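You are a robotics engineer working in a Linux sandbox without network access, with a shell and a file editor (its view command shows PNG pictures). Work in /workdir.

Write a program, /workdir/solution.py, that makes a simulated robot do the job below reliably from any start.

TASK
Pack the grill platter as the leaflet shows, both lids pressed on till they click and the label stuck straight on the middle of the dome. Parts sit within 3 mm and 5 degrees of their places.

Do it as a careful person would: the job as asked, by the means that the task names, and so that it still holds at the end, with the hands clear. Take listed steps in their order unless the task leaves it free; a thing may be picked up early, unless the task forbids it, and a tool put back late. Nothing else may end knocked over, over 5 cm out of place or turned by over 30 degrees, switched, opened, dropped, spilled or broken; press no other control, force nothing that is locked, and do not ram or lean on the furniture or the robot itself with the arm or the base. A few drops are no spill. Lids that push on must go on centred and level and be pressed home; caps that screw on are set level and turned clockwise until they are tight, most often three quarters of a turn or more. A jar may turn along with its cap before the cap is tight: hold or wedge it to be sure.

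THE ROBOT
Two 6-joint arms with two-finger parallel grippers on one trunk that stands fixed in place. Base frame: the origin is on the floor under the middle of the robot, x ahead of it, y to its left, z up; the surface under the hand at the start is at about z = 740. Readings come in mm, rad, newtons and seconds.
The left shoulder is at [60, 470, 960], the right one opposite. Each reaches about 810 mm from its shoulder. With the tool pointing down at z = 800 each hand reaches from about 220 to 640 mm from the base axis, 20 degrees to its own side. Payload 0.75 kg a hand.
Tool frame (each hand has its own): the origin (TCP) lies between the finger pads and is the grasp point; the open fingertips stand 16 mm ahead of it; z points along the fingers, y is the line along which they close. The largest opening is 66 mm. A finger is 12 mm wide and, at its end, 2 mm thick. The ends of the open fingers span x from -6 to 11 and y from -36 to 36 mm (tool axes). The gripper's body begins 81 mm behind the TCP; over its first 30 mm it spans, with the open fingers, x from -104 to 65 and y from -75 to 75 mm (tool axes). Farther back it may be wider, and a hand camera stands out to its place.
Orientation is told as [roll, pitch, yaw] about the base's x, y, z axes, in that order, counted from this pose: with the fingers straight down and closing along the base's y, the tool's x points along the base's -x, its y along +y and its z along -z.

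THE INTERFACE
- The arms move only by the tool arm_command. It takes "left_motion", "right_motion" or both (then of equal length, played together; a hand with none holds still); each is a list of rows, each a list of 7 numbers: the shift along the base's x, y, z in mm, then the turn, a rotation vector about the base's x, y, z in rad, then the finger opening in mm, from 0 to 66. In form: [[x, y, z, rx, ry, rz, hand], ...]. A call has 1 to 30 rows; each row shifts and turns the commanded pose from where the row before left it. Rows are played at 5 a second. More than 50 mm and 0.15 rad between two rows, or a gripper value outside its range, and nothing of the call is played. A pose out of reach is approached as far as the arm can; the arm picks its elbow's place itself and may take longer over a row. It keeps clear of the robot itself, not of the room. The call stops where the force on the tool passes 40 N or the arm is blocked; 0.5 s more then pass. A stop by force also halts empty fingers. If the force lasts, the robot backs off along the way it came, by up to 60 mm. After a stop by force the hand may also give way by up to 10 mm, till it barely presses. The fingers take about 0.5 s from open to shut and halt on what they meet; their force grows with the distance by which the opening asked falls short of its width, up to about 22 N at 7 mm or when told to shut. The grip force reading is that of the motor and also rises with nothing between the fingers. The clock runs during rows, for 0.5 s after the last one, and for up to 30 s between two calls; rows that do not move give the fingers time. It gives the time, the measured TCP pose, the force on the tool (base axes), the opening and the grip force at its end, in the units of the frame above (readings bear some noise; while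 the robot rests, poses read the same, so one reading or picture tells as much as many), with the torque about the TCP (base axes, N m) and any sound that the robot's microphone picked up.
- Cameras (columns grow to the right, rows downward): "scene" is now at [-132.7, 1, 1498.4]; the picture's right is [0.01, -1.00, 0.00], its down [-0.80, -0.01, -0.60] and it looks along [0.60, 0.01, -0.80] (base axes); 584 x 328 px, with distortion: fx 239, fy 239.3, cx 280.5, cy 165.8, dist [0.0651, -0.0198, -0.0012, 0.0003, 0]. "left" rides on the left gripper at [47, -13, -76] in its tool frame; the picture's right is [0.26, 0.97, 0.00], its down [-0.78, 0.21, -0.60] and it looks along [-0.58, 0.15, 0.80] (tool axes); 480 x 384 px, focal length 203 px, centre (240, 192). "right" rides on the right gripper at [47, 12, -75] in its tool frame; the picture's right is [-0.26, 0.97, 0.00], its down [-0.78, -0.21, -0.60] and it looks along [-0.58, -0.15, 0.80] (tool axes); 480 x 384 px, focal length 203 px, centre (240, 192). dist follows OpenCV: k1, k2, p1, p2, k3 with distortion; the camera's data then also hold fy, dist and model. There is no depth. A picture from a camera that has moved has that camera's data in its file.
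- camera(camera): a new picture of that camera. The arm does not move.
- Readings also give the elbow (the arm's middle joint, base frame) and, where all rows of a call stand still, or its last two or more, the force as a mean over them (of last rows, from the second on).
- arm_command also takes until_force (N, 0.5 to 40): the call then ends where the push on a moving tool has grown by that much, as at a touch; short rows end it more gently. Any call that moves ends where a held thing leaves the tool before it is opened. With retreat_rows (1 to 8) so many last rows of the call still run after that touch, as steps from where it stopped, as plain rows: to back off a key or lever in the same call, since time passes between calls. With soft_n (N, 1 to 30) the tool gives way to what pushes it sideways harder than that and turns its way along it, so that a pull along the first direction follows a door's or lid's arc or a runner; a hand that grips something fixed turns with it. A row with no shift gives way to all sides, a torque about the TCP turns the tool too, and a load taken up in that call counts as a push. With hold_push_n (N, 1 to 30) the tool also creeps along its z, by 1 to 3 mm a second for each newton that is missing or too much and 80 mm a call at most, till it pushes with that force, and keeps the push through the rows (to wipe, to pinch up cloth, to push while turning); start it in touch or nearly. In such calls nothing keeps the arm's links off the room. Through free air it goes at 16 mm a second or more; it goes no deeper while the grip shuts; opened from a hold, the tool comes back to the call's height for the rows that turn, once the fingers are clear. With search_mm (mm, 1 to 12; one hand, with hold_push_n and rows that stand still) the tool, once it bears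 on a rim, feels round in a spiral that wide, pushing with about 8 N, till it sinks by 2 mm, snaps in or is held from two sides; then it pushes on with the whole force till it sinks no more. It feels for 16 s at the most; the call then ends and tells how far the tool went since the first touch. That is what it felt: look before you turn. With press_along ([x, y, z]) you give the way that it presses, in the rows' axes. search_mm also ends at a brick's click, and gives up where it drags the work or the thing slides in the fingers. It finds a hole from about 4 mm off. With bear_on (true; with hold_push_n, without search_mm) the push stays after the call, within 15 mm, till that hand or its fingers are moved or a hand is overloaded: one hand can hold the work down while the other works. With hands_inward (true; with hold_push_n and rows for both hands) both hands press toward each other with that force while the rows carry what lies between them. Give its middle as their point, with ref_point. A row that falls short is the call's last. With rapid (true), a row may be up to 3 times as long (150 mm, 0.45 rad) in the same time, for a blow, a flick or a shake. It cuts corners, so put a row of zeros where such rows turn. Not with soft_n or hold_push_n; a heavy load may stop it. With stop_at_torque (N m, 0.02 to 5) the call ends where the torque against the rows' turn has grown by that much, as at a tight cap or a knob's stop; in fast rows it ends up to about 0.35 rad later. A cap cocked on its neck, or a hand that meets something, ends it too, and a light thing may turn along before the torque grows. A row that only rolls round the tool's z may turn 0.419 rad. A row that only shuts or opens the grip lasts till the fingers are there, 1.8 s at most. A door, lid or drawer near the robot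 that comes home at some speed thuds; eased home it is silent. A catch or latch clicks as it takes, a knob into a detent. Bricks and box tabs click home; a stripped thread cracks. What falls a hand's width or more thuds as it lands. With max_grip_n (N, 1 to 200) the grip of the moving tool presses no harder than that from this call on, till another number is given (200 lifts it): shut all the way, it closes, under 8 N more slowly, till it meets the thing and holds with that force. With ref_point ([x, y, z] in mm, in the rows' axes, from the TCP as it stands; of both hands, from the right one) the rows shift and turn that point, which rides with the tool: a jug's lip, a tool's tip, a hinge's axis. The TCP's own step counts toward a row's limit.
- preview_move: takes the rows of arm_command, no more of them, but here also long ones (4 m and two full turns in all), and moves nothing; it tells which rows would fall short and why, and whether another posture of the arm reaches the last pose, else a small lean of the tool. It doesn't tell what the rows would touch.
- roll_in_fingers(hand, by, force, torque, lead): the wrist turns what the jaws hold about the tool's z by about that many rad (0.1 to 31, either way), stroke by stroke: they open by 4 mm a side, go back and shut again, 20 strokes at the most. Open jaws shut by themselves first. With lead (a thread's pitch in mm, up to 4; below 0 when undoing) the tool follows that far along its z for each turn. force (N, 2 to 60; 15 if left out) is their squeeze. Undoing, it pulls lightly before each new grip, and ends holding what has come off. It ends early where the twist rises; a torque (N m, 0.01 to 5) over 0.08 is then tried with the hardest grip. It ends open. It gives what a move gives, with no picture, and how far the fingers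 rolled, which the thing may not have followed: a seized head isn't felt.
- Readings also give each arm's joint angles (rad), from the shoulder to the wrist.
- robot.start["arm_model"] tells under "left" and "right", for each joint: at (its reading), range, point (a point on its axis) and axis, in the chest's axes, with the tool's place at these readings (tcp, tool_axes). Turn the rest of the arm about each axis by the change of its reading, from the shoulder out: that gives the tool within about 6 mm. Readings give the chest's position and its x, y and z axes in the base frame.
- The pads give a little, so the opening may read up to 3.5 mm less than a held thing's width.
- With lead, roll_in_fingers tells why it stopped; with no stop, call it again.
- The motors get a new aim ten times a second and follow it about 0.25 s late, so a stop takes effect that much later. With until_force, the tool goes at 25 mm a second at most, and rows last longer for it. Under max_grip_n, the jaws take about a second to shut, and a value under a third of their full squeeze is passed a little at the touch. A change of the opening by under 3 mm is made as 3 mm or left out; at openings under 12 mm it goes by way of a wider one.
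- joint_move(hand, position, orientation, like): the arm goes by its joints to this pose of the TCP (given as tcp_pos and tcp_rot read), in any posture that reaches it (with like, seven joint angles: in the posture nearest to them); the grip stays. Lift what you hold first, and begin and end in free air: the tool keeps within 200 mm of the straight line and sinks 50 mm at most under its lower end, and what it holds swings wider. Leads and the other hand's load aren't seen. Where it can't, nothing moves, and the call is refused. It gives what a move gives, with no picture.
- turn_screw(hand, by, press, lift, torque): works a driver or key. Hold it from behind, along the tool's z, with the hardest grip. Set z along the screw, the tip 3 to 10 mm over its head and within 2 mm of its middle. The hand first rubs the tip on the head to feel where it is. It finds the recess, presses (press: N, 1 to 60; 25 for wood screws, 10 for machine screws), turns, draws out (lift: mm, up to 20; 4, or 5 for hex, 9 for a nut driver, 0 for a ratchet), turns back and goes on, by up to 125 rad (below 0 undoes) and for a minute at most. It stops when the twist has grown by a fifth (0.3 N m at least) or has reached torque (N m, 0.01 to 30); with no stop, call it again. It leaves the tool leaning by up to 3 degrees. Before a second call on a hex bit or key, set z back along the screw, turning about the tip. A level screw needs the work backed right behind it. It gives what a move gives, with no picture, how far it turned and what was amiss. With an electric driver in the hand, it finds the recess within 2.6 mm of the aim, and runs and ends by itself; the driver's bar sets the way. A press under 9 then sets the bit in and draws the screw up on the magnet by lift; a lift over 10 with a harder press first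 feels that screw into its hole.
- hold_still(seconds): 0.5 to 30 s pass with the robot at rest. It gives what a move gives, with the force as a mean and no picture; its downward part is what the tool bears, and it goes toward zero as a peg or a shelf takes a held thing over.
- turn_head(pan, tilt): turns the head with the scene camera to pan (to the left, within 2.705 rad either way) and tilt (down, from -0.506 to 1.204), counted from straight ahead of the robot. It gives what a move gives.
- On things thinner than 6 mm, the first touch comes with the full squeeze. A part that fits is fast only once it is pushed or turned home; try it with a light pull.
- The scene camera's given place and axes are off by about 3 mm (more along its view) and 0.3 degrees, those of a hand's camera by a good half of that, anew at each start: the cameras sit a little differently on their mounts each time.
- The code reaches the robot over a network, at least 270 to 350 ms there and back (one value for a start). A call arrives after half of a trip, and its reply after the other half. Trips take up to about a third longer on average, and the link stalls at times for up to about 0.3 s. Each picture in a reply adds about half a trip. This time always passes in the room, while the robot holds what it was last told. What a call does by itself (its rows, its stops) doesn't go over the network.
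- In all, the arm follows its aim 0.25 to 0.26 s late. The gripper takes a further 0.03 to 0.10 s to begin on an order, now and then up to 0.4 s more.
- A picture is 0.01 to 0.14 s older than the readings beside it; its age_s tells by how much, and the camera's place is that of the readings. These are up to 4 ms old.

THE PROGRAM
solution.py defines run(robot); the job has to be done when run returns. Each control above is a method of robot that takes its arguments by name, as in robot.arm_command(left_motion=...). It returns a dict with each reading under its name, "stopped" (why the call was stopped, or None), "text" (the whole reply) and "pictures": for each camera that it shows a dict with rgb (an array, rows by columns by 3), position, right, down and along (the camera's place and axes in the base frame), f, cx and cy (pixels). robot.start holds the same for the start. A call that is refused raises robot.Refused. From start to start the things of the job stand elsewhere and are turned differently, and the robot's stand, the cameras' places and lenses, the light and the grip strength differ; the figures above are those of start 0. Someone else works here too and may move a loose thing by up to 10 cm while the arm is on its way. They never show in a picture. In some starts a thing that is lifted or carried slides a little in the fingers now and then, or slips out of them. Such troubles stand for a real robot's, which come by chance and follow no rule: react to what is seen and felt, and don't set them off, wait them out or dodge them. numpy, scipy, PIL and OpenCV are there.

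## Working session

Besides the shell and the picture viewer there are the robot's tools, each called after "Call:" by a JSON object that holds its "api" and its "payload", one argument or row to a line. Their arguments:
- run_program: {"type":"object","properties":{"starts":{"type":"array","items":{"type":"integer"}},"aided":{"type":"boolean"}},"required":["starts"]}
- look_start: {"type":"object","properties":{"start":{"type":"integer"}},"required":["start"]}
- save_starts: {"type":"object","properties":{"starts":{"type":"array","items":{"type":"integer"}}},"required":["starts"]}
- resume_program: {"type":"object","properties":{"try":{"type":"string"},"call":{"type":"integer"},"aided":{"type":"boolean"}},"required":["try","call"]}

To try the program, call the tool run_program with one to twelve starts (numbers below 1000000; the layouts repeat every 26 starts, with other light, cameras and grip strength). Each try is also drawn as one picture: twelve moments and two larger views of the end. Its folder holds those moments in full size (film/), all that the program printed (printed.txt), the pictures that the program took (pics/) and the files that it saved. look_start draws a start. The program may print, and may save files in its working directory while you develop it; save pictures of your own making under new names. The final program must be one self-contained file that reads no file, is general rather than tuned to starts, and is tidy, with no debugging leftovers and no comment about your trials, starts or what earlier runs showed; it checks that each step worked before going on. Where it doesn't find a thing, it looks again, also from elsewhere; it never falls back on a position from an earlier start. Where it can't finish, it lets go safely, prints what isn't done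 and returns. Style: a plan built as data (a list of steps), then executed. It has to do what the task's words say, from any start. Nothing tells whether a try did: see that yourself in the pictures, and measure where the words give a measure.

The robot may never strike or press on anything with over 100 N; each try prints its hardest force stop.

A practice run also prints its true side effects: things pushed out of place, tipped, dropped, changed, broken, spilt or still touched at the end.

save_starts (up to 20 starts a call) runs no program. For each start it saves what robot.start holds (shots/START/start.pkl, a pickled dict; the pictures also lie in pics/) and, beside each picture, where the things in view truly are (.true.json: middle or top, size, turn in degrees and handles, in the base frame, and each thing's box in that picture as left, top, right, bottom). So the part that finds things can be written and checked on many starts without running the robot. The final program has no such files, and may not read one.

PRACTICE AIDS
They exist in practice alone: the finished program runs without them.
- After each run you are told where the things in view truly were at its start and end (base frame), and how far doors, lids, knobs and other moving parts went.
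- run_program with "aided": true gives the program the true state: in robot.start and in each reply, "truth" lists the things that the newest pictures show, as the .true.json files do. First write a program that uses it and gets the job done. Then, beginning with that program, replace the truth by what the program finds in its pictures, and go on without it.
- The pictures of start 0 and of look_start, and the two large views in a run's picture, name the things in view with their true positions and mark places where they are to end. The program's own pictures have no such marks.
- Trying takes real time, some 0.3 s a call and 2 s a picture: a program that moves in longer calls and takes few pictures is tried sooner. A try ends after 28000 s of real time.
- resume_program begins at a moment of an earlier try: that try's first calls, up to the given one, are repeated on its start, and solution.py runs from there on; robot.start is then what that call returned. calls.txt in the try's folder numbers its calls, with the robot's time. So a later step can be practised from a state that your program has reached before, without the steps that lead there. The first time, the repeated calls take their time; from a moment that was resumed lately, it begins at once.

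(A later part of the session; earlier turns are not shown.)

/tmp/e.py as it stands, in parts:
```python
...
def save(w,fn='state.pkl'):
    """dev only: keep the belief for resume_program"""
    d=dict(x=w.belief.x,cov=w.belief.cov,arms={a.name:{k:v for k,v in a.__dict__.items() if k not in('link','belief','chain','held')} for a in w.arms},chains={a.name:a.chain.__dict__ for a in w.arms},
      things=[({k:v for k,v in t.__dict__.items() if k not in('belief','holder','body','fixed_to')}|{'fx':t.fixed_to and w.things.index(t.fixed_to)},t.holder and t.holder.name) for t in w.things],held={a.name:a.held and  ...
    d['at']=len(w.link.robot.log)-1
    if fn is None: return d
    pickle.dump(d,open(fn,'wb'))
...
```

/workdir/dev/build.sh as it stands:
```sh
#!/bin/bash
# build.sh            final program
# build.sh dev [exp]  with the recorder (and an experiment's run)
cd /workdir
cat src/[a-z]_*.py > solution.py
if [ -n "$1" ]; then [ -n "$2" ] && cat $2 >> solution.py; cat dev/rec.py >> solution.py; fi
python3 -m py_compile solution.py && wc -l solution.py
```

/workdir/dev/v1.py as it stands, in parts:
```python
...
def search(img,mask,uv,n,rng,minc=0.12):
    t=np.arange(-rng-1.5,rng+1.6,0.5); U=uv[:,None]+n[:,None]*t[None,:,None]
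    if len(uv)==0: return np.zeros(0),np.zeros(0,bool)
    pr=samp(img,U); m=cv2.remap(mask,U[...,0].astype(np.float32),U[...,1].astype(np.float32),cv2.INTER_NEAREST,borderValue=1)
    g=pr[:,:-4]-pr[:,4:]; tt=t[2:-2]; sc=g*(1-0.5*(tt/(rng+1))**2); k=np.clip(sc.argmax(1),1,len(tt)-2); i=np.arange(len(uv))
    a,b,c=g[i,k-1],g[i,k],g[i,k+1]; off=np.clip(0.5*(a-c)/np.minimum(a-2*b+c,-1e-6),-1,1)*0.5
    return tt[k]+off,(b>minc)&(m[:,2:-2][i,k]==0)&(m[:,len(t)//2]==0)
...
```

```bash
cd /workdir && cat src/h_moves.py
```

```text
# ---------------------------------------------------------------- picking and placing

PADS = np.array([3.0, 0.0, 12.0])


def grasp_on(thing, grasp):
    """The tool's frame for a grasp, which doesn't follow a slight tilt of the thing."""
    T = righted(thing.pose) @ grasp
    return shifted(T, apply(thing.pose @ grasp, PADS) - apply(T, PADS))


def expect(world, arm, thing, spans=WIDE):
    """Looks at a thing that should be in view."""
    fit = world.look(arm, spans)
    if not fit.agrees(thing, share=0.45) and not fit.glare_hides(thing):
        raise lose(thing, "isn't where it should be")


def ways_to_lie(world, thing):
    """Guesses at the frame of a thing that has only been seen from afar, and their spread."""
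    T, middle = thing.pose, thing.place + UP * thing.body[:, 2].max() / 2
    turns = np.radians(range(0, 90, 18) if thing.kind == "cheese patty" else (0,))
    heights, leans, spread = (0,), [np.zeros(3)], RESTING * 7
    footprint = apply(T, thing.body * [1.3, 1.3, 0]) + 6 * UP
    if thing in world.contents() or room_around(footprint, world.blocks(thing)).min() < 5:
        heights, spread = (0, 9, 18), [7, 7, 5, 0.001 if thing.kind == "sausage" else 0.15, 0.15, 0.15]
        if thing.kind not in ("sausage", "dome"):
            leans += [0.7 * rot_z(heading)[:, 0] for heading in np.radians(range(0, 360, 60))]
    return [shifted(hinged(middle, exp_rot(lean)) @ T, thing.sight * height) @ frame(R=rot_z(turn))
            for height in heights for lean in leans for turn in turns if height == 9 or not lean.any()], spread


def examine(world, thing):
    """Looks from two sides how a thing lies that has fallen or been moved: it may be turned, or lean on something."""
    arm, glances = world.nearest_arm(thing), []
    others = [other for other in world.things if other is not thing and other.kind in (*FOOD, "cup lid", "label")]
    world.rest(world.other(arm))
    arm.opening = 66
    for aside in (-0.5, 0.5):
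        world.face(arm, thing.place, 260 if thing.kind == "dome" else 190, aside)
        glances.append(world.glance(arm, thing))
        patch = thing.kind != "dome" and Search(glances[-1][1]).stray(thing, others)
        if patch:
            world.settle(thing, *patch, arm.camera[:3, 3])
    ground, (guesses, spread), thing.sight = thing.place[2], ways_to_lie(world, thing), None
    if not world.choose(thing, glances[::-1], guesses, spread, WIDEST[1:]):
        raise lose(thing, "can't be made out")
    if tilt_of(thing.pose) < 0.1 and thing.place[2] < ground + 3.5 and thing.kind != "dome":
        thing.put(frame([*thing.place[:2], ground], level(thing.pose)[:3, :3]), RESTING * 3)
        world.look(arm, NARROW)


def pick(world, arm, thing, grasp, opening):
    """Takes a thing with the given grasp and lifts it clear."""
    grip = GRIPS[thing.kind]
    over = righted(thing.pose)[:3, 2] * min(40, thing.body[:, 2].max() + 8)
    world.rest(world.other(arm))
    arm.opening = opening
    world.travel(arm, shifted(grasp_on(thing, grasp), over + 42 * UP))
    thing.unsettle(RESTING * 3)
    expect(world, arm, thing)
    arm.line_to(shifted(grasp_on(thing, grasp), over), pace=15)
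    thing.unsettle(RESTING)
    expect(world, arm, thing)
    goal = grasp_on(thing, grasp)
    arm.settle_at(shifted(goal, over), PADS, within=2.0, height=8, tries=2)
    arm.ease_to(goal, PADS)
    if arm.settle_at(goal, PADS, within=1.5, height=1.2, tries=3) > 4 or arm.miss(goal, PADS)[2] < -3.5:
        raise lose(thing, "didn't come between the fingers")
    arm.grip(0, grip.force, rows=3)
    if abs(arm.gap - grip.width + 2) > 4.5:
        raise lose(thing, f"let the fingers shut to {arm.gap:.0f} mm")
    take_up(arm, thing, grasp)
    world.rise(arm, 35)
    check_in_hand(world, arm)


def take_up(arm, thing, grasp):
    """Notes that the fingers have shut on a thing, which has brought it to their middle."""
    local = inv(arm.pose) @ thing.pose
    local[1, 3] -= apply(local @ grasp, PADS)[1]
    thing.origin, arm.held, arm.took_at = level(thing.pose), thing, arm.pose
    thing.put(local, [0.7, 0.4, 0.7, 0.01, 0.02, 0.01], arm)


def still_holds(arm):
    return arm.held.kind == "label" or arm.gap > GRIPS[arm.held.kind].width - 9


def check_in_hand(world, arm, spans=WIDE):
    """Looks how the thing sits in the fingers now, for it may have slid."""
    thing, belief = arm.held, world.belief
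    view = world.view_from(arm)
    if not still_holds(arm):
        raise Trouble(f"the {thing.kind} has left the fingers")
    before, x, cov = thing.local, belief.x.copy(), belief.cov.copy()
    thing.unsettle([0.8, 0.3, 0.8, 0.01, 0.06, 0.01])
    belief.cov[thing.part, thing.part][:3, :3] += np.outer(arm.pose[2, :3], arm.pose[2, :3]) * 4 ** 2
    fit = world.fit_to(arm, view, spans)
    if fit.glare_hides(thing):
        return fit
    moved = np.linalg.norm(apply(thing.local, thing.body) - apply(before, thing.body), axis=1).mean()
    if not fit.agrees(thing, least=8, share=0.4):
        belief.x, belief.cov = x, cov
        thing.unsettle([8, 0.5, 8, 0.02, 0.25, 0.02])
        fit = world.fit_to(arm, view, WIDEST)
    elif moved < 2.5:
        belief.x, belief.cov = x, cov
        thing.unsettle([0.25, 0.1, 0.25, 0.002, 0.006, 0.002])
        fit = world.fit_to(arm, view, spans)
    if not fit.agrees(thing, least=8, share=0.4):
        thing.put(before, [2, 0.5, 2, 0.01, 0.05, 0.01], arm)
        raise Trouble(f"the {thing.kind} doesn't sit right in the fingers")
    return fit


def carry(world, arm, goal):
    """Brings the held thing through the air; the wide dome goes level and keeps off the back of the table."""
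    thing = arm.held
    if thing.kind != "dome":
        world.travel(arm, goal @ inv(thing.local), room=15, pace=30)
        return
    start = shifted(thing.pose, UP * max(0, TABLE + 62 - thing.place[2]))
    way = gap_between(start, shifted(goal, UP * max(0, TABLE + 62 - goal[2, 3])))
    frames = [nudged(start, way * t) for t in np.linspace(0, 1, 9)]
    far = np.array([apply(T, thing.body)[:, 0].max() for T in frames])
    excess = np.maximum(0, far - np.linspace(far[0], far[-1], len(far)))
    arm.line_to(*[shifted(T, [-back, 0, 0]) @ inv(thing.local) for T, back in zip(frames, excess)], pace=25)


def let_go(world, arm, height):
    """Opens the fingers on a thing that stands at that height, and lifts them off it."""
    thing, arm.held = arm.held, None
    T = level(thing.pose)
    T[2, 3] = height
    thing.put(T, RESTING * [2.5, 2.5, 1, 1, 1, 3])
    arm.grip(arm.gap + GRIPS[thing.kind].release, rows=2)
    for _ in range(3):
        if arm.gap > arm.opening - 2.5:
            break
        # The fingertips are caught inside a rim: ease them in, lift them a little and open again.
        opening = arm.opening
        arm.grip(arm.gap - 3)
        world.rise(arm, 3)
        arm.grip(opening, rows=2)
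    world.rise(arm, thing.body[:, 2].max() + 25)


def place(world, arm, goal):
    """Sets the held thing down at the frame that goal() gives, steering by the hand's camera.

    The other hand's camera watches the far end of the wide dome.
    """
    thing, tray = arm.held, world.the("tray")
    watchers = [world.other(arm)] if thing.kind == "dome" else []

    def tool_at(height):
        T = shifted(goal(), UP * height) @ inv(thing.local)
        if arm.chain.stretch(T) > 0.985:
            raise Trouble(f"the {thing.kind} has turned too far in the fingers")
        return T

    rim = rim_around(world, thing, goal())
    clear = 3 + max(rim, 6)
    for watcher in watchers:
        far_rib = min((apply(goal(), top).mean(0) for top in RIB_TOPS), key=lambda p: norm(p - watcher.chain.shoulder))
        watcher.opening = 66
        world.face(watcher, far_rib, 240)
    carry(world, arm, tool_at(45) @ thing.local)
    world.unsettle_tray(2.0)
    if not check_in_hand(world, arm).agrees(tray, share=0.4) and norm(goal()[:2, 3] - tray.place[:2]) < 140:
        raise lose(tray, "isn't where it should be")
    arm.line_to(tool_at(clear + 3), pace=12)
    for _ in range(4):
        check_in_hand(world, arm, NARROW)
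        for watcher in watchers:
            thing.unsettle([0.3, 0.1, 0.3, 0.01, 0.02, 0.01])
            world.look(watcher)
        foot = thing.local[:3, 3]
        off = norm(arm.miss(tool_at(clear), foot)[:2])
        arm.settle_at(tool_at(clear), foot, height=4)
        if off < 2.0:
            break
    low = max(0, rim + 1.2 - apply(inv(thing.local), finger_shell(arm.gap))[:, 2].min())
    arm.ease_to(tool_at(low), foot)
    arm.settle_at(tool_at(low), foot, within=1.2, height=1.5, tries=3)
    if low > 2:
        check_in_hand(world, arm, NARROW)
        arm.settle_at(tool_at(low), thing.local[:3, 3], within=1.2, height=2, tries=3)
    if not still_holds(arm):
        raise Trouble(f"the {thing.kind} has left the fingers")
    let_go(world, arm, goal()[2, 3])
    world.unsettle_tray(0.4)
    if thing.kind not in FOOD:
        thing.unsettle([0, 0, 1.5, 0.02, 0.02, 0] if watchers else [0, 0, 0.7, 0.05, 0.05, 0])
    expect(world, arm, thing)
    for watcher in watchers:
        world.look(watcher, NARROW)


def put_back(world, arm):
    """Returns the held thing to where it was taken from."""
    thing = arm.held
    lowest = apply(arm.took_at @ thing.local, thing.body)[:, 2].min()
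    down = shifted(arm.took_at, UP * (thing.origin[2, 3] + 1 - lowest))
    carry(world, arm, shifted(down, 40 * UP) @ thing.local)
    arm.line_to(down, pace=12)
    arm.settle_at(down, PADS, within=3)
    let_go(world, arm, thing.origin[2, 3])


def drag(world, arm, thing, T, shift):
    """Draws a thing over the table with the shut fingertips, which touch its top at the given frame."""
    lever, end = T[:3, 3] - thing.place, thing.place + shift
    force = 2.5 if thing.kind in FOOD else 5.0

    def tool_at(height):
        return frame(thing.place + lever + UP * height, T[:3, :3])

    world.rest(world.other(arm))
    arm.opening = 0
    world.travel(arm, tool_at(50))
    thing.unsettle(RESTING * 3)
    expect(world, arm, thing)
    for _ in range(5):
        if (end - thing.place) @ shift < min(15, 0.4 * norm(shift)) * norm(shift):
            break
        stroke = (end - thing.place) * min(1, 32 / norm(end - thing.place))
        arm.line_to(tool_at(10), pace=12)
        arm.settle_at(tool_at(3), TIP, within=3, height=3)
        arm.press(tool_at(0), TIP, force / 2)
        arm.line_to(shifted(tool_at(0), stroke), pace=6, push=force)
        world.rise(arm, 30)
        guesses = [shifted(thing.pose, stroke * share) for share in (0.1, 0.4, 0.7, 1.0)]
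        if not world.choose(thing, [world.glance(arm, thing)], guesses, RESTING * 6):
            raise lose(thing, "didn't follow the fingertips")


def nudge(world, sausage, goal):
    """Pushes a sausage along its slot with the shut fingertips, step by step, if there is room for them."""
    along = goal()[:3, 0] * np.sign((goal()[:3, 3] - sausage.place) @ goal()[:3, 0])
    spot = sausage.place - along * 66 + UP * (SLOT_RIM + 2)
    cost, arm, T = touching(world, [spot], spins=range(-90, 91, 30))
    if cost >= NO_WAY:
        return
    lever = T[:3, 3] - sausage.place

    def beside(height):
        return frame(sausage.place + lever + UP * height, T[:3, :3])

    world.rest(world.other(arm))
    arm.opening = 0
    world.travel(arm, beside(55))
    expect(world, arm, sausage)
    arm.line_to(beside(15), pace=12)
    world.look(arm, NARROW)
    T = beside(0)
    arm.settle_at(beside(15), TIP, within=1.5, height=3)
    for _ in range(9):
        arm.settle_at(T, TIP, within=0.8, height=1.0, tries=2)
        sausage.unsettle(RESTING * [1.5, 0.5, 1, 1, 1, 1])
        world.look(arm, NARROW)
        short = (goal()[:3, 3] - sausage.place) @ along
        if short < 1.2:
            break
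        T = shifted(T, along * (short - arm.miss(T, TIP) @ along))
    arm.line_to(shifted(T, 6 * UP - 3 * along), shifted(T, 50 * UP - 3 * along), pace=12)


def sits(thing, T, tolerance):
    """Whether a thing lies level at a frame; only on a patty with cheese is the turn free to be wrong."""
    turn = wrap(yaw_of(thing.pose) - yaw_of(T), math.pi / 2) if thing.kind == "cheese patty" else 0
    return norm(thing.place[:2] - T[:2, 3]) < tolerance and tilt_of(thing.pose) < 0.09 and abs(turn) < 0.06


def bring(world, thing, goal, tolerance, anew=False):
    """Gets a thing to the frame that goal() gives, by way of the other hand if need be."""
    if thing.holder:
        put_back(world, thing.holder)
    if thing.sight is not None:
        examine(world, thing)
    for k in range(6):
        if (k or not anew) and sits(thing, goal(), tolerance):
            return
        if thing.kind == "sausage" and sits(thing, goal(), 4.5):
            nudge(world, thing, goal)
            if sits(thing, goal(), 2.7):
                return
        cost, leg, stop = next_leg(world, thing, goal())
        lies_flat = thing not in world.contents() and tilt_of(thing.pose) < 0.15
        if lies_flat and cost > {"cup lid": 7, "sausage": NO_WAY / 2}.get(thing.kind, math.inf):
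            dearness, arm, T, shift = best_drag(world, thing, goal())
            if dearness < min(cost, NO_WAY / 2):
                drag(world, arm, thing, T, shift)
                continue
        if cost >= NO_WAY:
            raise Trouble(f"no hand can bring the {thing.kind} to its place")
        end = goal if stop is None else (lambda: stop)
        pick(world, leg.arm, thing, leg.grasp, leg.opening)
        place(world, leg.arm, lambda: end() @ frame(R=rot_z(leg.turn)))
    raise Trouble(f"the {thing.kind} won't sit in its place")


# ---------------------------------------------------------------- pressing

def come_over(world, thing):
    """Brings the shut fingertips over the middle of a lid; gives the arm and its frame, in the lid's, at the touch."""
    cost, arm, T = touching(world, [apply(thing.pose, UP * thing.body[:, 2].max())], thing)
    if cost >= NO_WAY:
        raise Trouble(f"no hand can press on the {thing.kind}")
    touch = inv(thing.pose) @ T
    world.rest(world.other(arm))
    arm.opening = 0
    world.travel(arm, shifted(T, 45 * UP))
    world.unsettle_tray(1.0)
    expect(world, arm, thing)
    arm.line_to(shifted(thing.pose @ touch, 10 * UP), pace=12)
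    world.look(arm, NARROW)
    return arm, touch


def press_home(world, lid, leeway):
    """Presses on the middle of a lid, harder and harder; tells whether it clicked.

    A lid that is met higher than the leeway allows sits cocked, and is not forced.
    """
    clicks = world.link.clicks
    arm, touch = come_over(world, lid)
    arm.settle_at(shifted(lid.pose @ touch, 3 * UP), TIP, within=1.5, height=2.5)
    for force in (2, 5, 8, 11, 14, 17, 20, 23):
        stopped = arm.press(lid.pose @ touch, TIP, force)
        cocked = force > 2 and -arm.miss(lid.pose @ touch, TIP)[2] > leeway
        if stopped or cocked or world.link.clicks > clicks or arm.reading("contact_force")[2] > 36:
            break
    world.rise(arm, 50)
    world.unsettle_tray(1.0)
    return world.link.clicks > clicks
```

```bash
cd /workdir && cat src/f_world.py
```

```text
# ---------------------------------------------------------------- the world

HEAD_TURNS = ((0.15, 0.85), (0.45, 0.8), (-0.2, 0.8))
NARROW, WIDE, WIDEST = (7, 4, 2.5, 2), (12, 7, 4, 2.5, 2), (30, 20, 12, 7, 4, 2.5, 2)


def lose(thing, how):
    (thing.fixed_to or thing).lost = True
    return Trouble(f"the {thing.kind} {how}")


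def aimed(eye, target):
    """The tool's frame with which a hand's camera, from the eye, has the target below the fingertips."""
    dip = math.atan2(eye[2] - target[2], norm(eye[:2] - target[:2]))
    R = leaning(bearing(eye, target), math.pi / 2 - dip - 0.35)
    return frame(eye - R @ [47, 0, -76], R)


class World:
    """The robot and what it knows of the things around it."""

    def __init__(self, robot):
        self.link, self.belief = Link(robot), Belief()
        self.left, self.right = (Arm(self.link, name, self.belief) for name in ("left", "right"))
        self.arms = (self.left, self.right)
        self.things = []
        for arm in self.arms:
            fit = Fit(arm, View(robot.start["pictures"][arm.name], arm.camera), [])
            fit.refine([None], (14, 9, 5, 3, 2))
            fit.keep()

    def all(self, kind):
        return [thing for thing in self.things if thing.kind == kind]

    def the(self, kind):
        if not self.all(kind):
            raise Trouble(f"no {kind} is in sight")
        return self.all(kind)[0]

    def nearest_arm(self, thing):
        return min(self.arms, key=lambda arm: norm(thing.place - arm.chain.shoulder))

    def other(self, arm):
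        return self.right if arm is self.left else self.left

    def contents(self):
        """Whatever lies in or on the tray."""
        return [thing for tray in self.all("tray") for thing in self.things
                if thing is not tray and thing.holder is None and not thing.lost
                and (np.abs(apply(inv(tray.pose), thing.place)[:2]) < [150, 110]).all()]

    def unsettle_tray(self, spread):
        """Allows that the tray has been nudged, with all that is in it."""
        parts = {thing.part.start for thing in self.contents() + [self.the("tray")]}
        for axis in (0, 1):
            self.belief.share([part + axis for part in parts], spread)
        for thing in self.contents() + [self.the("tray")]:
            thing.unsettle(RESTING * spread * 0.3)

    def blocks(self, *without):
        return np.array([block for thing in self.things if thing.holder is None and thing not in without
                         for block in thing.blocks()]).reshape(-1, 8)

    # ---- looking

    def view_from(self, arm):
        picture = self.link.picture(arm.name)
        for each in self.arms:
            each.read()
            keep = fading(each.q - each.seen_at)
            self.belief.loosen(each.wobble, WOBBLE * math.sqrt(1 - keep ** 2) + 1e-5, keep)
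            each.seen_at = each.q
        view = View(picture, arm.camera)
        for piece in finger_pieces(arm.gap):
            view.cover(view.hidden, apply(arm.pose, piece))
        view.hidden = grown(view.hidden, 3)
        view.hidden |= arm_mask(view, self.other(arm))
        return view

    def look(self, arm, spans=WIDE):
        """Takes a picture with a hand's camera and brings the belief into line with it."""
        return self.fit_to(arm, self.view_from(arm), spans)

    def subjects(self):
        """The things to be looked for in a picture; under the dome they show otherwise than in the open."""
        for tray, dome in zip(self.all("tray"), self.all("dome")):
            covered = norm(dome.place[:2] - tray.place[:2]) < 60
            tray.colour, dome.colour = ("shade", "light") if covered else ("dark", "clear")
            for thing in self.contents() + [tray]:
                thing.veiled = covered and thing.kind not in ("dome", "label")
        return [thing for thing in self.things if "board" not in thing.kind and not thing.lost]

    def fit_to(self, arm, view, spans):
        subjects = self.subjects()
        fit = Fit(arm, view, subjects)
        fit.refine(subjects, spans)
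        amiss = [thing for thing in subjects if fit.denies(thing)]
        if amiss:
            fit.undo()
            fit.refine([thing for thing in subjects if thing not in amiss], spans)
        fit.keep()
        return fit

    def take_bearings(self, arm):
        """A hand's first look at the tray. Its camera may point degrees off, so the fit is begun from several sides."""
        fit = Fit(arm, self.view_from(arm), self.subjects())
        for wrist_error in itertools.product((0, -0.08, 0.08), repeat=2):
            self.belief.x[arm.offset][3:5] += wrist_error
            fit.refine(fit.things, WIDEST)
            if fit.agrees(self.the("tray"), share=0.65):
                return fit.keep()
            fit.undo()
        raise lose(self.the("tray"), "isn't where it should be")

    def glance(self, arm, thing):
        """A picture in which to look for a thing: the arm as it stands, and its view, fitted to everything else."""
        thing.lost = True
        view = self.look(arm).view
        thing.lost = False
        return copy.copy(arm), view

    def choose(self, thing, glances, guesses, spread, spans=WIDE):
        """Fits a thing to the glances from several guesses and keeps the best; tells whether they bear it out."""
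        belief, tried = self.belief, []
        x, cov = belief.x, belief.cov
        for T in guesses:
            belief.x, belief.cov = x.copy(), cov.copy()
            thing.put(T, spread)
            support = np.zeros(2)
            for arm, view in glances:
                fit = Fit(arm, view, self.subjects())
                fit.refine([thing], spans)
                fit.keep()
            for arm, view in glances:
                fit = Fit(arm, view, self.subjects())
                fit.refine([thing], spans[-1:])
                fit.undo()
                support += fit.support[thing]
            tried.append((support[0] / (support[1] + 20), T, belief.x, belief.cov))
        share, thing.base, belief.x, belief.cov = max(tried, key=lambda guess: guess[0] - 0.05 * tilt_of(guess[1]))
        return share > 0.38

    def look_at(self, arm, target, distance=240, spans=WIDE):
        self.face(arm, target, distance)
        return self.look(arm, spans)

    def face(self, arm, target, distance, aside=0.0):
        """Brings a hand's camera to that distance from a point, on its own arm's side or that angle round from it."""
        back = rot_z(bearing(target, arm.chain.shoulder) + aside)[:, 0]
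        for slope in np.radians([65, 55, 45, 35, 25]):
            T = aimed(target + distance * (back * math.cos(slope) + UP * math.sin(slope)), target)
            if strain(arm, T, -math.pi) < 3:
                break
        self.travel(arm, T)

    # ---- finding

    def wanting(self):
        return [kind for kind, count in COUNTS.items() if sum(not thing.lost for thing in self.all(kind)) < count]

    def look_round(self, pan, tilt):
        self.link.call("turn_head", pan=pan, tilt=tilt)
        view = View(self.link.picture("scene"))
        for arm in self.arms:
            view.hidden |= arm_mask(view, arm)
        self.take_stock(Search(view), everything=True)

    def survey(self):
        """Finds whatever is not known or has been moved: with the head's camera, then with the hands'."""
        if any(arm.held for arm in self.arms):
            self.look_round(*HEAD_TURNS[0])
            if not self.wanting():
                return
        for arm in self.arms:
            self.rest(arm)
        for turn in HEAD_TURNS:
            self.look_round(*turn)
            if not self.wanting():
                return
        for arm in self.arms:
            for y in (0, 220, 440):
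                if self.wanting() and not arm.held:
                    self.look_at(arm, np.array([480, y * arm.chain.side, TABLE]), 330)
                    self.take_stock(Search(self.view_from(arm)))
            self.rest(arm)
        if set(self.wanting()) - {"patty board", "sausage board"}:
            raise Trouble("not found: " + ", ".join(self.wanting()))

    def take_stock(self, search, everything=False):
        """Pairs what a search finds with the things known, and takes up what is new, was lost or lies elsewhere."""
        errors, news, contents = [], [], self.contents()
        for kind, count in COUNTS.items():
            known = self.all(kind)
            if known and ("board" in kind or all(thing.holder for thing in known)):
                continue
            found, astray = [place[1:] for place in search.places(kind)], []
            for thing in known:
                if thing.holder is None:
                    nearest = min(found, key=lambda place: norm(thing.place[:2] - place[:2]), default=None)
                    if not thing.lost and nearest and norm(thing.place[:2] - nearest[:2]) < 24:
                        found.remove(nearest)
                        errors.append(thing.place[:2] - nearest[:2])
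                    elif thing.lost or (everything and thing not in contents and search.shows(thing.place)):
                        astray.append(thing)
            for thing in sorted(astray, key=lambda thing: not thing.lost)[:len(found)]:
                nearest = min(found, key=lambda place: norm(thing.place[:2] - place[:2]))
                found.remove(nearest)
                news.append((thing, nearest))
            news += [(Thing(kind, self.belief), place) for place in found[:count - len(known)]]
        shift = np.median(errors, 0) if len(errors) > 2 else np.zeros(2)
        for thing, (x, y, yaw) in news:
            self.settle(thing, np.array([x, y]) + shift, yaw, search.view.pose[:3, 3])
        if len(errors) <= 2:
            for axis in (0, 1):
                self.belief.share([thing.part.start + axis for thing, _ in news], 7.0)

    def settle(self, thing, middle, yaw, eye):
        """Takes a thing to rest at a place, on whatever lies there; one that has moved is due for a closer look."""
        new, height = thing.base is None, TABLE
        for support in self.things:
            if support.kind in ("tray", "patty board", "sausage board") and thing.kind in FOOD + ("cup lid",):
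                _, _, a, b, r, top, _ = BLOCKS[support.kind][0]
                if beyond_outline(*apply(inv(support.pose), [*middle, 0])[:2], a, b, r) < 0:
                    height = TABLE + top
        if thing.kind == "dome" and any(norm(tray.place[:2] - middle) < 60 for tray in self.all("tray")):
            height += DOME_SEAT[2, 3]
        if thing.kind == "tray":
            yaw = wrap(yaw + math.pi / 2, math.pi) - math.pi / 2
        elif thing.kind.endswith("patty"):
            yaw = yaw_of((self.all("patty board") + [self.left])[0].pose if new else thing.pose)
        T = frame([*middle, height], rot_z(yaw))
        if thing.kind == "tray" and not new:
            for inside, moved in [(inside, T @ inv(thing.pose) @ inside.pose) for inside in self.contents()]:
                inside.put(moved, RESTING * [5, 5, 1, 1, 1, 2])
        thing.put(T, RESTING * [4, 4, 1, 1, 1, 4])
        if not new and thing.kind in GRIPS:
            thing.sight = (eye - T[:3, 3]) / (eye[2] - height)
        if new:
            self.things.append(thing)
        if thing.kind == "feeder":
            if new:
                self.things.append(Thing("label", self.belief))
            if self.the("label").origin is None:
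                self.the("label").put(T @ LABEL_ON_FEEDER, [6, 6, 0.5, 0.01, 0.01, 0.06])

    # ---- getting about

    def shell(self, arm, gap):
        """Points on the hand and on what it holds, in the tool's frame."""
        parts = [HAND_SHELL, finger_shell(gap)]
        if arm.held:
            parts.append(apply(arm.held.local, arm.held.body[::max(1, len(arm.held.body) // 60)]))
        return np.vstack(parts)

    def travel(self, arm, T, room=25.0, pace=40, posture=None):
        """Takes the tool to a frame in free air, by the joints, rising over whatever is in the way."""
        goal = arm.joints_for(T, posture)
        if arm.chain.leeway(goal).min() < 0.02:
            raise Trouble(f"the {arm.name} arm's joints don't allow {np.round(T[:3, 3])}")
        count = int(np.abs(goal - arm.q).max() / 0.06) + 2
        path = [arm.q + (goal - arm.q) * k / count for k in range(count + 1)]
        shell, blocks = self.shell(arm, max(arm.gap, arm.opening)), self.blocks()
        poses = [arm.chain.tool(q + arm.error(q)) for q in path]
        ends = [min(room, room_around(apply(poses[k], shell), blocks).min()) for k in (0, -1)]
        lifts = np.zeros(count + 1)
        for k in range(1, count):
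            needed = min(room, ends[0] + 12 * k, ends[1] + 12 * (count - k))
            while room_around(apply(poses[k], shell) + UP * lifts[k], blocks).min() < needed - 1:
                lifts[k] += 5
        apart = np.abs(np.subtract.outer(np.arange(count + 1), np.arange(count + 1)))
        lifts = np.maximum(0, (lifts - 6 * np.maximum(apart - 1, 0)).max(1) * lifts.any())
        lifts[-1] = 0
        for k in np.nonzero(lifts)[0]:
            rise = np.linalg.lstsq(arm.chain.jacobian(path[k], poses[k][:3, 3])[:, 1:3][:3], UP, rcond=None)[0]
            raised = arm.chain.solve(shifted(arm.chain.tool(path[k]), UP * lifts[k]), path[k])
            near = raised is not None and np.abs(raised - path[k]).max() < 0.6
            path[k] = raised if near else path[k] + np.r_[0, np.clip(rise * lifts[k], -0.3, 0.3), 0, 0, 0]
        arm.follow(path[1:], pace)

    def rest(self, arm):
        """Takes an arm out of the way of the other one and of the head's camera."""
        side = arm.chain.side
        T = frame((270, 470 * side, 1060), leaning(-0.2 * side, 0.3))
        if norm(arm.miss(T)) > 60:
            self.travel(arm, T, 40)

    def rise(self, arm, by, pace=15):
        """Lifts the fingertips straight up; at the end of the arm's reach the hand leans to get there."""
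        T = shifted(arm.pose, UP * by)
        if arm.chain.stretch(T) < 0.985:
            return arm.line_to(T, pace=pace)
        lean = exp_rot(-0.03 * rot_z(bearing(arm.chain.shoulder, T[:3, 3]))[:, 1])
        for _ in range(20):
            if arm.chain.stretch(T) > 0.97:
                T = hinged(apply(T, TIP), lean) @ T
        arm.drive([arm.joints_for(T, arm.q)], pace)
```

```bash
cd /workdir && head -c 1500 runs/058_start209/calls.txt; echo; ls runs/058_start209/pics | head -20; ls runs/058_start209/film; ls runs/058_start209/pics | grep scene
```

```text
1 6.8 s arm_command
2 13.0 s arm_command
3 14.3 s turn_head
4 14.7 s camera
5 26.7 s arm_command
6 27.0 s camera
7 30.7 s arm_command
8 31.0 s camera
9 37.2 s arm_command
10 43.0 s arm_command
11 43.4 s camera
12 47.5 s arm_command
13 47.9 s camera
14 55.1 s arm_command
15 56.1 s arm_command
16 63.1 s arm_command
17 64.6 s arm_command
18 64.9 s camera
19 67.9 s arm_command
20 68.3 s camera
21 70.7 s arm_command
22 72.7 s arm_command
23 74.9 s arm_command
24 77.5 s arm_command
25 80.2 s arm_command
26 80.5 s camera
27 86.8 s arm_command
28 87.2 s camera
29 90.2 s arm_command
30 90.5 s camera
31 92.9 s arm_command
32 94.9 s arm_command
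33 97.2 s arm_command
34 98.6 s arm_command
35 101.2 s arm_command
36 101.8 s camera
37 107.6 s arm_command
38 107.9 s camera
39 111.0 s arm_command
40 111.3 s camera
41 113.8 s arm_command
42 116.1 s arm_command
43 118.6 s arm_command
44 121.2 s arm_command
45 121.5 s camera
46 125.9 s arm_command
47 126.9 s arm_command
48 128.3 s arm_command
49 130.8 s arm_command
50 131.8 s arm_command
51 138.7 s arm_command
52 140.3 s arm_command
53 141.7 s turn_head
54 142.0 s camera
55 152.7 s arm_command
56 153.0 s camera
57 159.5 s arm_command
58 159.8 s camera
59 160.6 s camera
60 167.1 s arm_command
61 173.9 s arm_command
62 175.6 s arm_command
63 176.0 s camera
64 178.9 s arm_command
65 179.2 s camera
66 181.7 s arm_command
67 183.8 s arm_command
68 186.3 s arm_command
69 189.0 s arm_command
70 189.3 s camera
71 196.7 s arm_command
72 200.7 s arm_comma
000_left.json
000_left.png
000_right.json
000_right.png
000_scene.json
000_scene.png
006_scene.json
006_scene.png
009_left.json
009_left.png
011_left.json
011_left.png
016_right.json
016_right.png
018_right.json
018_right.png
025_left.json
025_left.png
027_left.json
027_left.png
00_0s.png
01_63s.png
02_114s.png
03_167s.png
04_265s.png
05_422s.png
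06_646s.png
07_843s.png
08_998s.png
09_1169s.png
10_1434s.png
11_1727s.png
000_scene.json
000_scene.png
006_scene.json
006_scene.png
072_scene.json
072_scene.png
443_scene.json
443_scene.png
614_scene.json
614_scene.png
```

```bash
cd /workdir && cat dev/x.sh; cat dev/rec.py | head -120; python3 - <<'E'
import glob,re
from PIL import Image,ImageDraw
fs=sorted(glob.glob('runs/058_start209/pics/*.png'))
fs=[f for f in fs if 235<=int(re.search(r'/(\d+)_',f.split('pics')[1]).group(1))<=480]
print(len(fs))
W,H=200,160
n=len(fs); cols=10
S=Image.new('RGB',(cols*W,((n+cols-1)//cols)*H))
for i,f in enumerate(fs):
    im=Image.open(f).convert('RGB').resize((W,H))
    ImageDraw.Draw(im).text((2,2),f.split('/')[-1][:-4],fill=(255,255,0))
    S.paste(im,((i%cols)*W,(i//cols)*H))
S.save('/tmp/s209.png')
E
```

```text
#!/bin/bash
# x.sh exp [state.pkl]
cd /workdir; cat dev/w1.py dev/trace.py $1 > /tmp/e.py
[ -n "$2" ] && python3 -c "import zlib,base64;print('BLOB=%r'%base64.b64encode(zlib.compress(open('$2','rb').read())))" >> /tmp/e.py
dev/build.sh dev /tmp/e.py


import pickle, traceback
np.set_printoptions(precision=1,suppress=True,linewidth=190,formatter={'float':lambda v:'%5.1f'%v})


class Rec:
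    def __init__(s,robot):
        s._r=robot; s.start=robot.start; s.Refused=robot.Refused; s.log=[('start',{},s.slim(robot.start))]; s.truth=robot.start.get('truth')
    def slim(s,rep):
        d=dict(rep); d['pictures']={k:{a:b for a,b in p.items() if a!='rgb'} for k,p in rep.get('pictures',{}).items()}; return d
    def __getattr__(s,name):
        def f(**kw):
            try: rep=getattr(s._r,name)(**kw)
            except s.Refused as e:
                s.log.append((name,kw,{'refused':str(e)})); raise
            s.log.append((name,kw,s.slim(rep))); s.truth=rep.get('truth') or s.truth
            return rep
        return f
_run=run
def run(robot):
    r=Rec(robot)
    try: _run(r)
    except Exception: traceback.print_exc(file=__import__('sys').stdout)
    finally: pickle.dump(r.log,open('log.pkl','wb'))
77
```

View /tmp/s209.png

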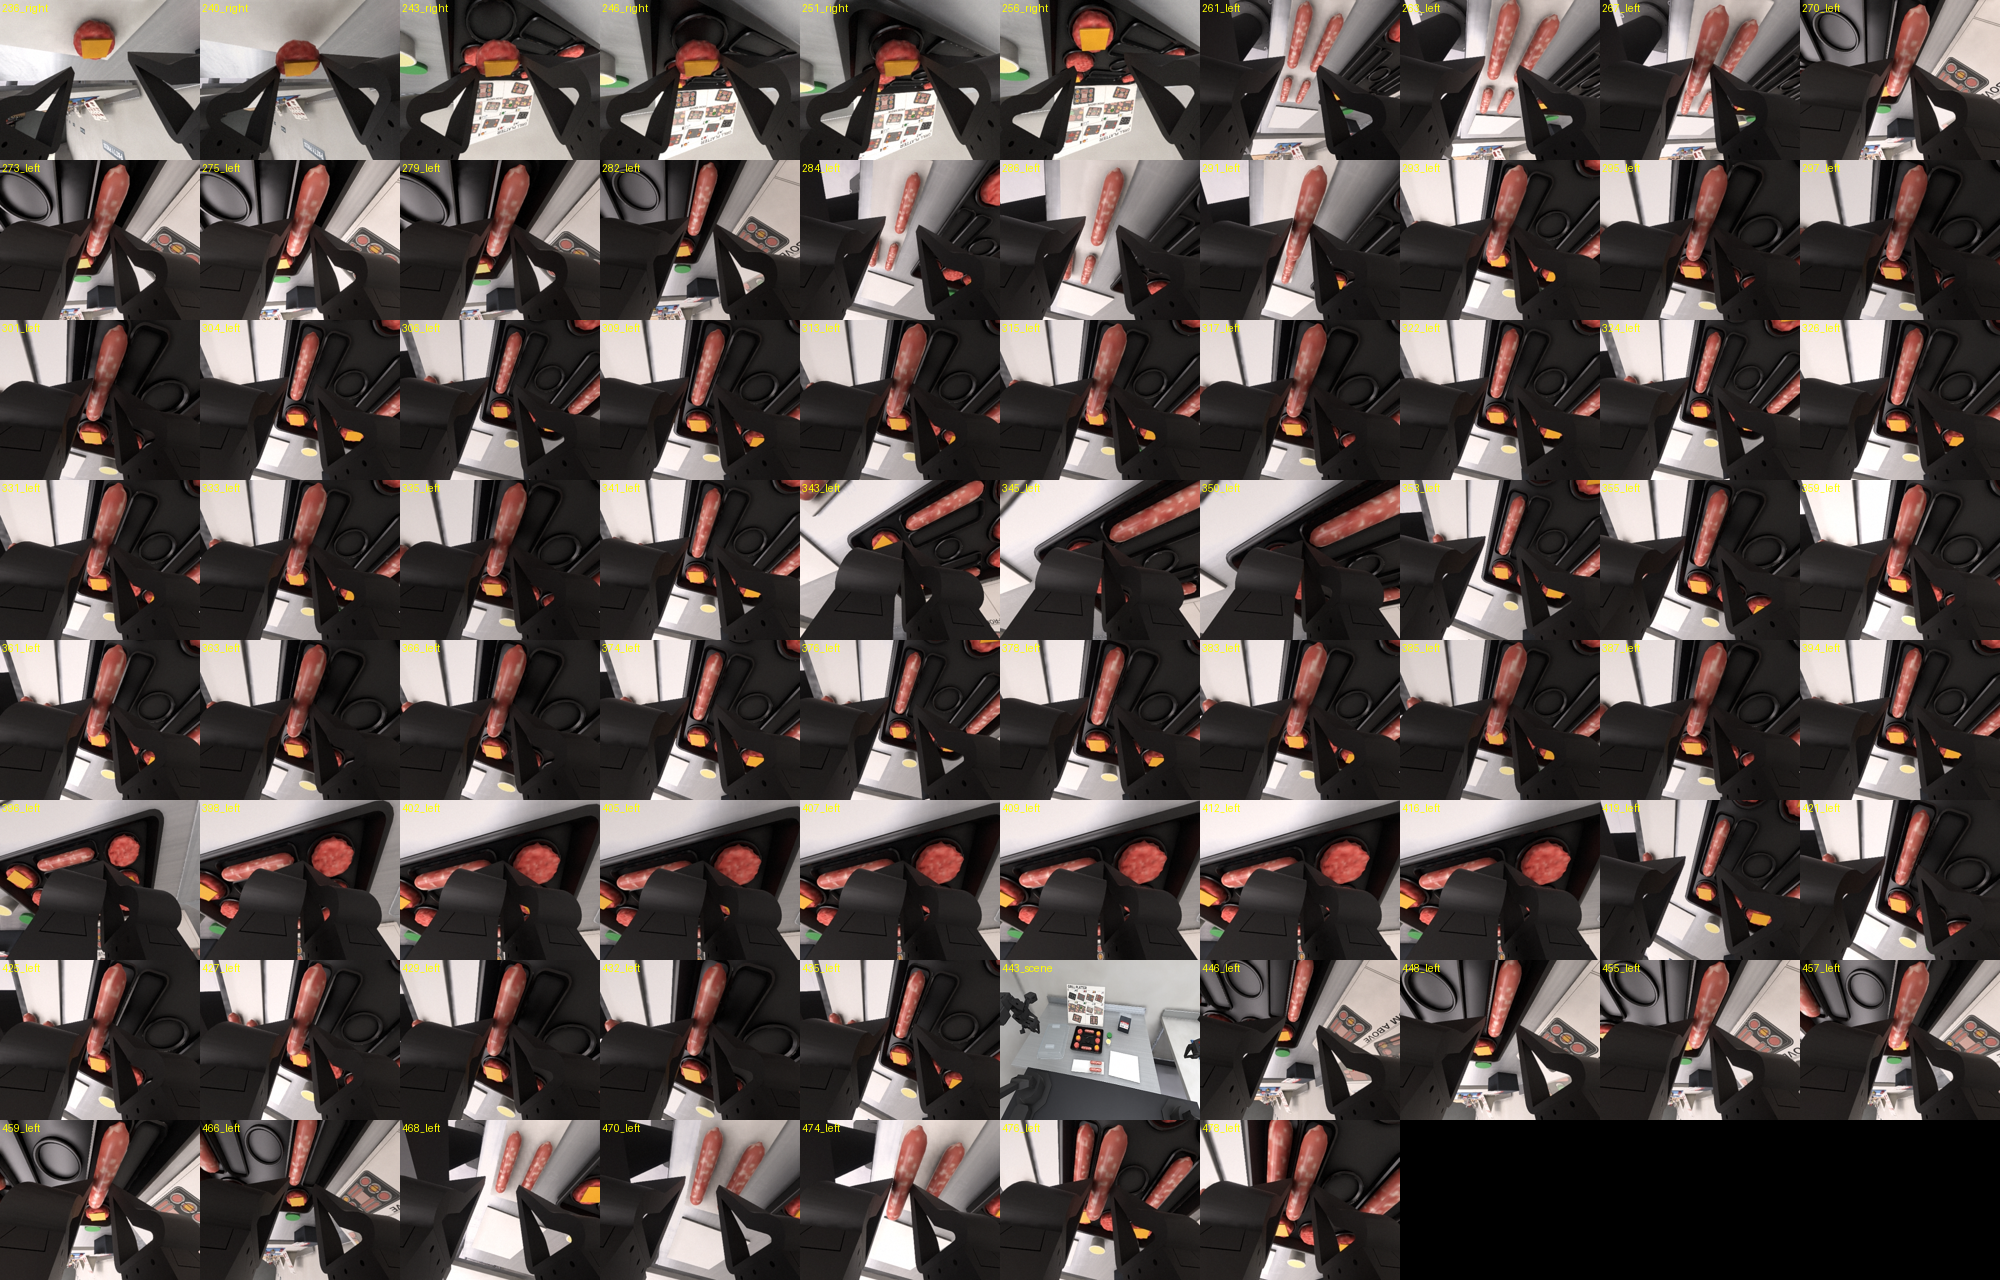

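```bash
cd /workdir && cat dev/trace.py; cat dev/none.py; cat dev/w1.py | head -40; grep -n "POCKETS\|LEAFLET\|SLOT_RIM" src/c_things.py; python3 - <<'E'
from PIL import Image,ImageDraw
fs=['282','304','322','341','374','394','435','446','448','459','466','479']
S=Image.new('RGB',(4*480,3*384))
for i,f in enumerate(fs):
    im=Image.open(f'runs/058_start209/pics/{f}_left.png').convert('RGB')
    ImageDraw.Draw(im).text((2,2),f,fill=(255,255,0))
    S.paste(im,((i%4)*480,(i//4)*384))
S.save('/tmp/s209b.png')
E
```

```text
_ff=open('fits.pkl','wb')
_tf=open('trace.txt','w',1)
def say(*a): print(*a,file=_tf)
def _trace():
    print=say
    g=globals()
    def n(w): return len(w.link.robot.log)-1
    fit0=World.fit_to
    def fit_to(w,a,*A,**K):
        pickle.dump((a.name,A[1],save(w,None)),_ff); _ff.flush()
        b=a.pose; f=fit0(w,a,*A,**K); d=gap_between(b,a.pose)
        out='%d look %s'%(n(w),a.name[0]); out+=' %s %s'%(d[:3],np.degrees(d[3:]))
        out+=' '+' '.join('%s%d/%d'%(t.kind[:3],*f.support[t]) for t in f.support if t and f.support[t][1]>=10 and (t is a.held or t.kind in('tray','dome','label','cup lid') or f.support[t][0]<.6*f.support[t][1]))
        l=w.all('label')
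        if l and l[0].origin is not None and l[0].holder is None:
            o=inv(w.the('dome').pose)@l[0].pose; t={KN.get(t['name']):t for t in w.link.robot.truth or []}
            out+=' LABEL %s %.1f tilt %.0f'%(apply(o,(42.5,0,0))[:2]-42.5*rot_z(yaw_of(o))[:2,0],np.degrees(yaw_of(o)),np.degrees(tilt_of(o)))+' '.join(str([t[k]['centre'],t[k]['yaw'],t[k]['foot_top_z'][1]]) for k in('label','dome') if k in t)
        print(' ',out); return f
    World.fit_to=fit_to
    ease0=Arm.ease_to
    def ease(a,T,point=(0,0,0),*A,**K):
        m=a.miss(T,point); ease0(a,T,point,*A,**K); print('   ',len(a.link.robot.log)-1,'ease',m,'->',a.miss(T,point),'%.1fdeg'%np.degrees(norm(gap_between(a.pose,T)[3:])))
    Arm.ease_to=ease
    press0=Arm.press
    def press(a,T,point,f):
        r=press0(a,T,point,f); print('   ',len(a.link.robot.log)-1,'press',f,'miss',a.miss(T,point),'F',a.reading('contact_force'),'clicks',a.link.clicks,r or ''); return r
    Arm.press=press
    def err(w,th):
        c=[t for t in (w.link.robot.truth or []) if KN.get(t['name'],t['name'])==th.kind]
        if not c: return ''
        t=min(c,key=lambda t:norm(np.array(t['centre'])-th.place)); return 'truth %s z%s yaw %.0f tilt %s'%(np.array(t['centre'][:2])-th.place[:2],t['foot_top_z'],t['yaw'],t['tilt'])
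    g['err']=err
    pick0=pick
    def pick1(w,a,th,G,op):
        T=th.pose@G; print(n(w),'PICK',a.name,th.kind,th.place,'tilt %.0f'%np.degrees(tilt_of(T)),'stretch %.3f'%a.chain.stretch(T)); pick0(w,a,th,G,op)
        d=gap_between(inv(G),th.local); print('   held gap %.1f'%a.gap,d[:3],np.degrees(d[3:]),err(w,th))
    g['pick']=pick1
    drag0=drag
    def drag1(w,a,th,T,s):
        p=th.place; print(n(w),'DRAG',a.name,p,s,'tilt %.0f'%np.degrees(tilt_of(T))); drag0(w,a,th,T,s); print('   went',th.place-p,err(w,th))
    g['drag']=drag1
    place0=place
    def place1(w,a,goal):
        th=a.held; place0(w,a,goal); print(n(w),'SET',th.kind,'off',th.place-goal()[:3,3],err(w,th),'| tray',err(w,w.the('tray'))[:20])
    g['place']=place1
    settle0=World.settle
    def settle(w,th,m,yaw,eye):
        settle0(w,th,m,yaw,eye); print('  ',n(w),'found',th.kind,th.place,'%.0f'%np.degrees(yaw),err(w,th))
    World.settle=settle
    t0=Trouble.__init__
    def t1(s,*a): t0(s,*a); print('TROUBLE',*a)
    Trouble.__init__=t1
    at0=attempt
    def at1(w,name,*A,**K):
        k=[i for i,s in enumerate(PLAN) if s[0]==name and (A[0] is not pack or s[3]==A[2])][0]; save(w,'state%02d.pkl'%k)
        print(n(w),'STEP',k,name,'t',w.link.readings['t']); return at0(w,name,*A,**K)
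    g['attempt']=at1
    for nm in('peel_label','pass_label','lay_label','press_home'):
        def wrap_(f0,nm):
            def f(w,*A):
                save(w,'state_%s.pkl'%nm); print(n(w),nm.upper(),'t',w.link.readings['t']); return f0(w,*A)
            return f
        g[nm]=wrap_(g[nm],nm)
_trace()
def _trace2():
    g=globals(); ex0=examine
    def ex(w,th):
        import time; t=time.process_time()
        try: ex0(w,th)
        finally: say(len(w.link.robot.log)-1,'EXAMINED',th.kind,th.place,'tilt %.0f'%np.degrees(tilt_of(th.pose)),'mid',apply(th.pose,UP*th.body[:,2].max()/2),'%.0fs'%(time.process_time()-t),err(w,th))
    g['examine']=ex
_trace2()



KN={'platter tray':'tray','cheese-topped patty':'cheese patty','beef sausage':'sausage','clear dome lid':'dome','platter label':'label','label feeder':'feeder'}
def tpose(t): return frame([t['centre'][0],t['centre'][1],t['foot_top_z'][0]],rot_z(math.radians(t['yaw'])))
def truth_things(w,truth,sp=.4):
    for t in truth:
        k=KN.get(t['name'],t['name']); T=tpose(t)
        if k=='feeder': continue
        if k=='label': k='feeder'; T=T@inv(LABEL_ON_FEEDER)
        th=Thing(k,w.belief); th.put(T,RESTING*sp); w.things.append(th)
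def tr(robot,*names):
    for t in robot.truth:
        if any(n in t['name'] for n in names): print('   truth',t['name'],t['centre'],t['size'],t['yaw'],t['tilt'],t['foot_top_z'])
def save(w,fn='state.pkl'):
    """dev only: keep the belief for resume_program"""
    d=dict(x=w.belief.x,cov=w.belief.cov,arms={a.name:{k:v for k,v in a.__dict__.items() if k not in('link','belief','chain','held')} for a in w.arms},chains={a.name:a.chain.__dict__ for a in w.arms},
      things=[({k:v for k,v in t.__dict__.items() if k not in('belief','holder','body','fixed_to')}|{'fx':t.fixed_to and w.things.index(t.fixed_to)},t.holder and t.holder.name) for t in w.things],held={a.name:a.held and w.things.index(a.held) for a in w.arms})
    d['at']=len(w.link.robot.log)-1
    if fn is None: return d
    pickle.dump(d,open(fn,'wb'))
def load(robot,blob):
    import base64,zlib
    w=restore(robot,pickle.loads(zlib.decompress(base64.b64decode(blob)))); w.link.call('hold_still',seconds=0.5)
    for a in w.arms: a.read()
    return w
def restore(robot,d):
    w=World.__new__(World); w.link=Link(robot); w.belief=Belief(); w.things=[]
    for n in('left','right'):
        a=Arm.__new__(Arm); a.__dict__.update(d['arms'][n]); a.link,a.belief,a.held=w.link,w.belief,None; a.chain=Chain.__new__(Chain); a.chain.__dict__.update(d['chains'][n]); setattr(w,n,a)
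    w.arms=(w.left,w.right)
    for dd,holder in d['things']:
        t=Thing(dd['kind'],w.belief); t.__dict__.update(dd); t.holder=holder and getattr(w,holder); w.things.append(t)
    for t in w.things: t.fixed_to=None if t.__dict__.get('fx') is None else w.things[t.fx]
    for a in w.arms:
        if d['held'][a.name] is not None: a.held=w.things[d['held'][a.name]]
    w.belief.x,w.belief.cov=d['x'],d['cov']
    return w
13:TRAY_FLOOR, RING_RIM, SLOT_RIM = 3.6, 6.0, 9.2
14:PLAIN_POCKETS = [(-104, 70), (-104, -70), (104, 0)]
15:CHEESE_POCKETS = [(-104, 0), (104, 70), (104, -70)]
16:ROUND_POCKETS = PLAIN_POCKETS + CHEESE_POCKETS
17:LONG_POCKETS = [(0, y) for y in (86.5, -86.5, 50.7, -50.7)]
18:LEAFLET = {"plain patty": PLAIN_POCKETS, "cheese patty": CHEESE_POCKETS, "sausage": LONG_POCKETS,
20:FOOD = tuple(LEAFLET)
30:    for centre, inner in [(c, 28) for c in ROUND_POCKETS] + [((0, 0), 22.5)]:
34:    for centre in LONG_POCKETS:Traceback (most recent call last):
  File "<stdin>", line 5, in <module>
    fp = builtins.open(filename, "rb")
FileNotFoundError: [Errno 2] No such file or directory: 'runs/058_start209/pics/479_left.png'
```

View /tmp/s209b.png

```text
The path /tmp/s209b.png does not exist. Please provide a valid path.
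```

```bash
cd /workdir && python3 - <<'E'
from PIL import Image,ImageDraw
import os
fs=['282','304','322','341','374','394','435','446','448','459','466','478']
S=Image.new('RGB',(4*480,3*384))
for i,f in enumerate(fs):
    p=f'runs/058_start209/pics/{f}_left.png'
    if not os.path.exists(p): print('no',f); continue
    im=Image.open(p).convert('RGB')
    ImageDraw.Draw(im).text((2,2),f,fill=(255,255,0))
    S.paste(im,((i%4)*480,(i//4)*384))
S.save('/tmp/s209b.png')
E
export OMP_NUM_THREADS=1 OPENBLAS_NUM_THREADS=1; dev/x.sh dev/none.py
```

```text
2470 solution.py
```

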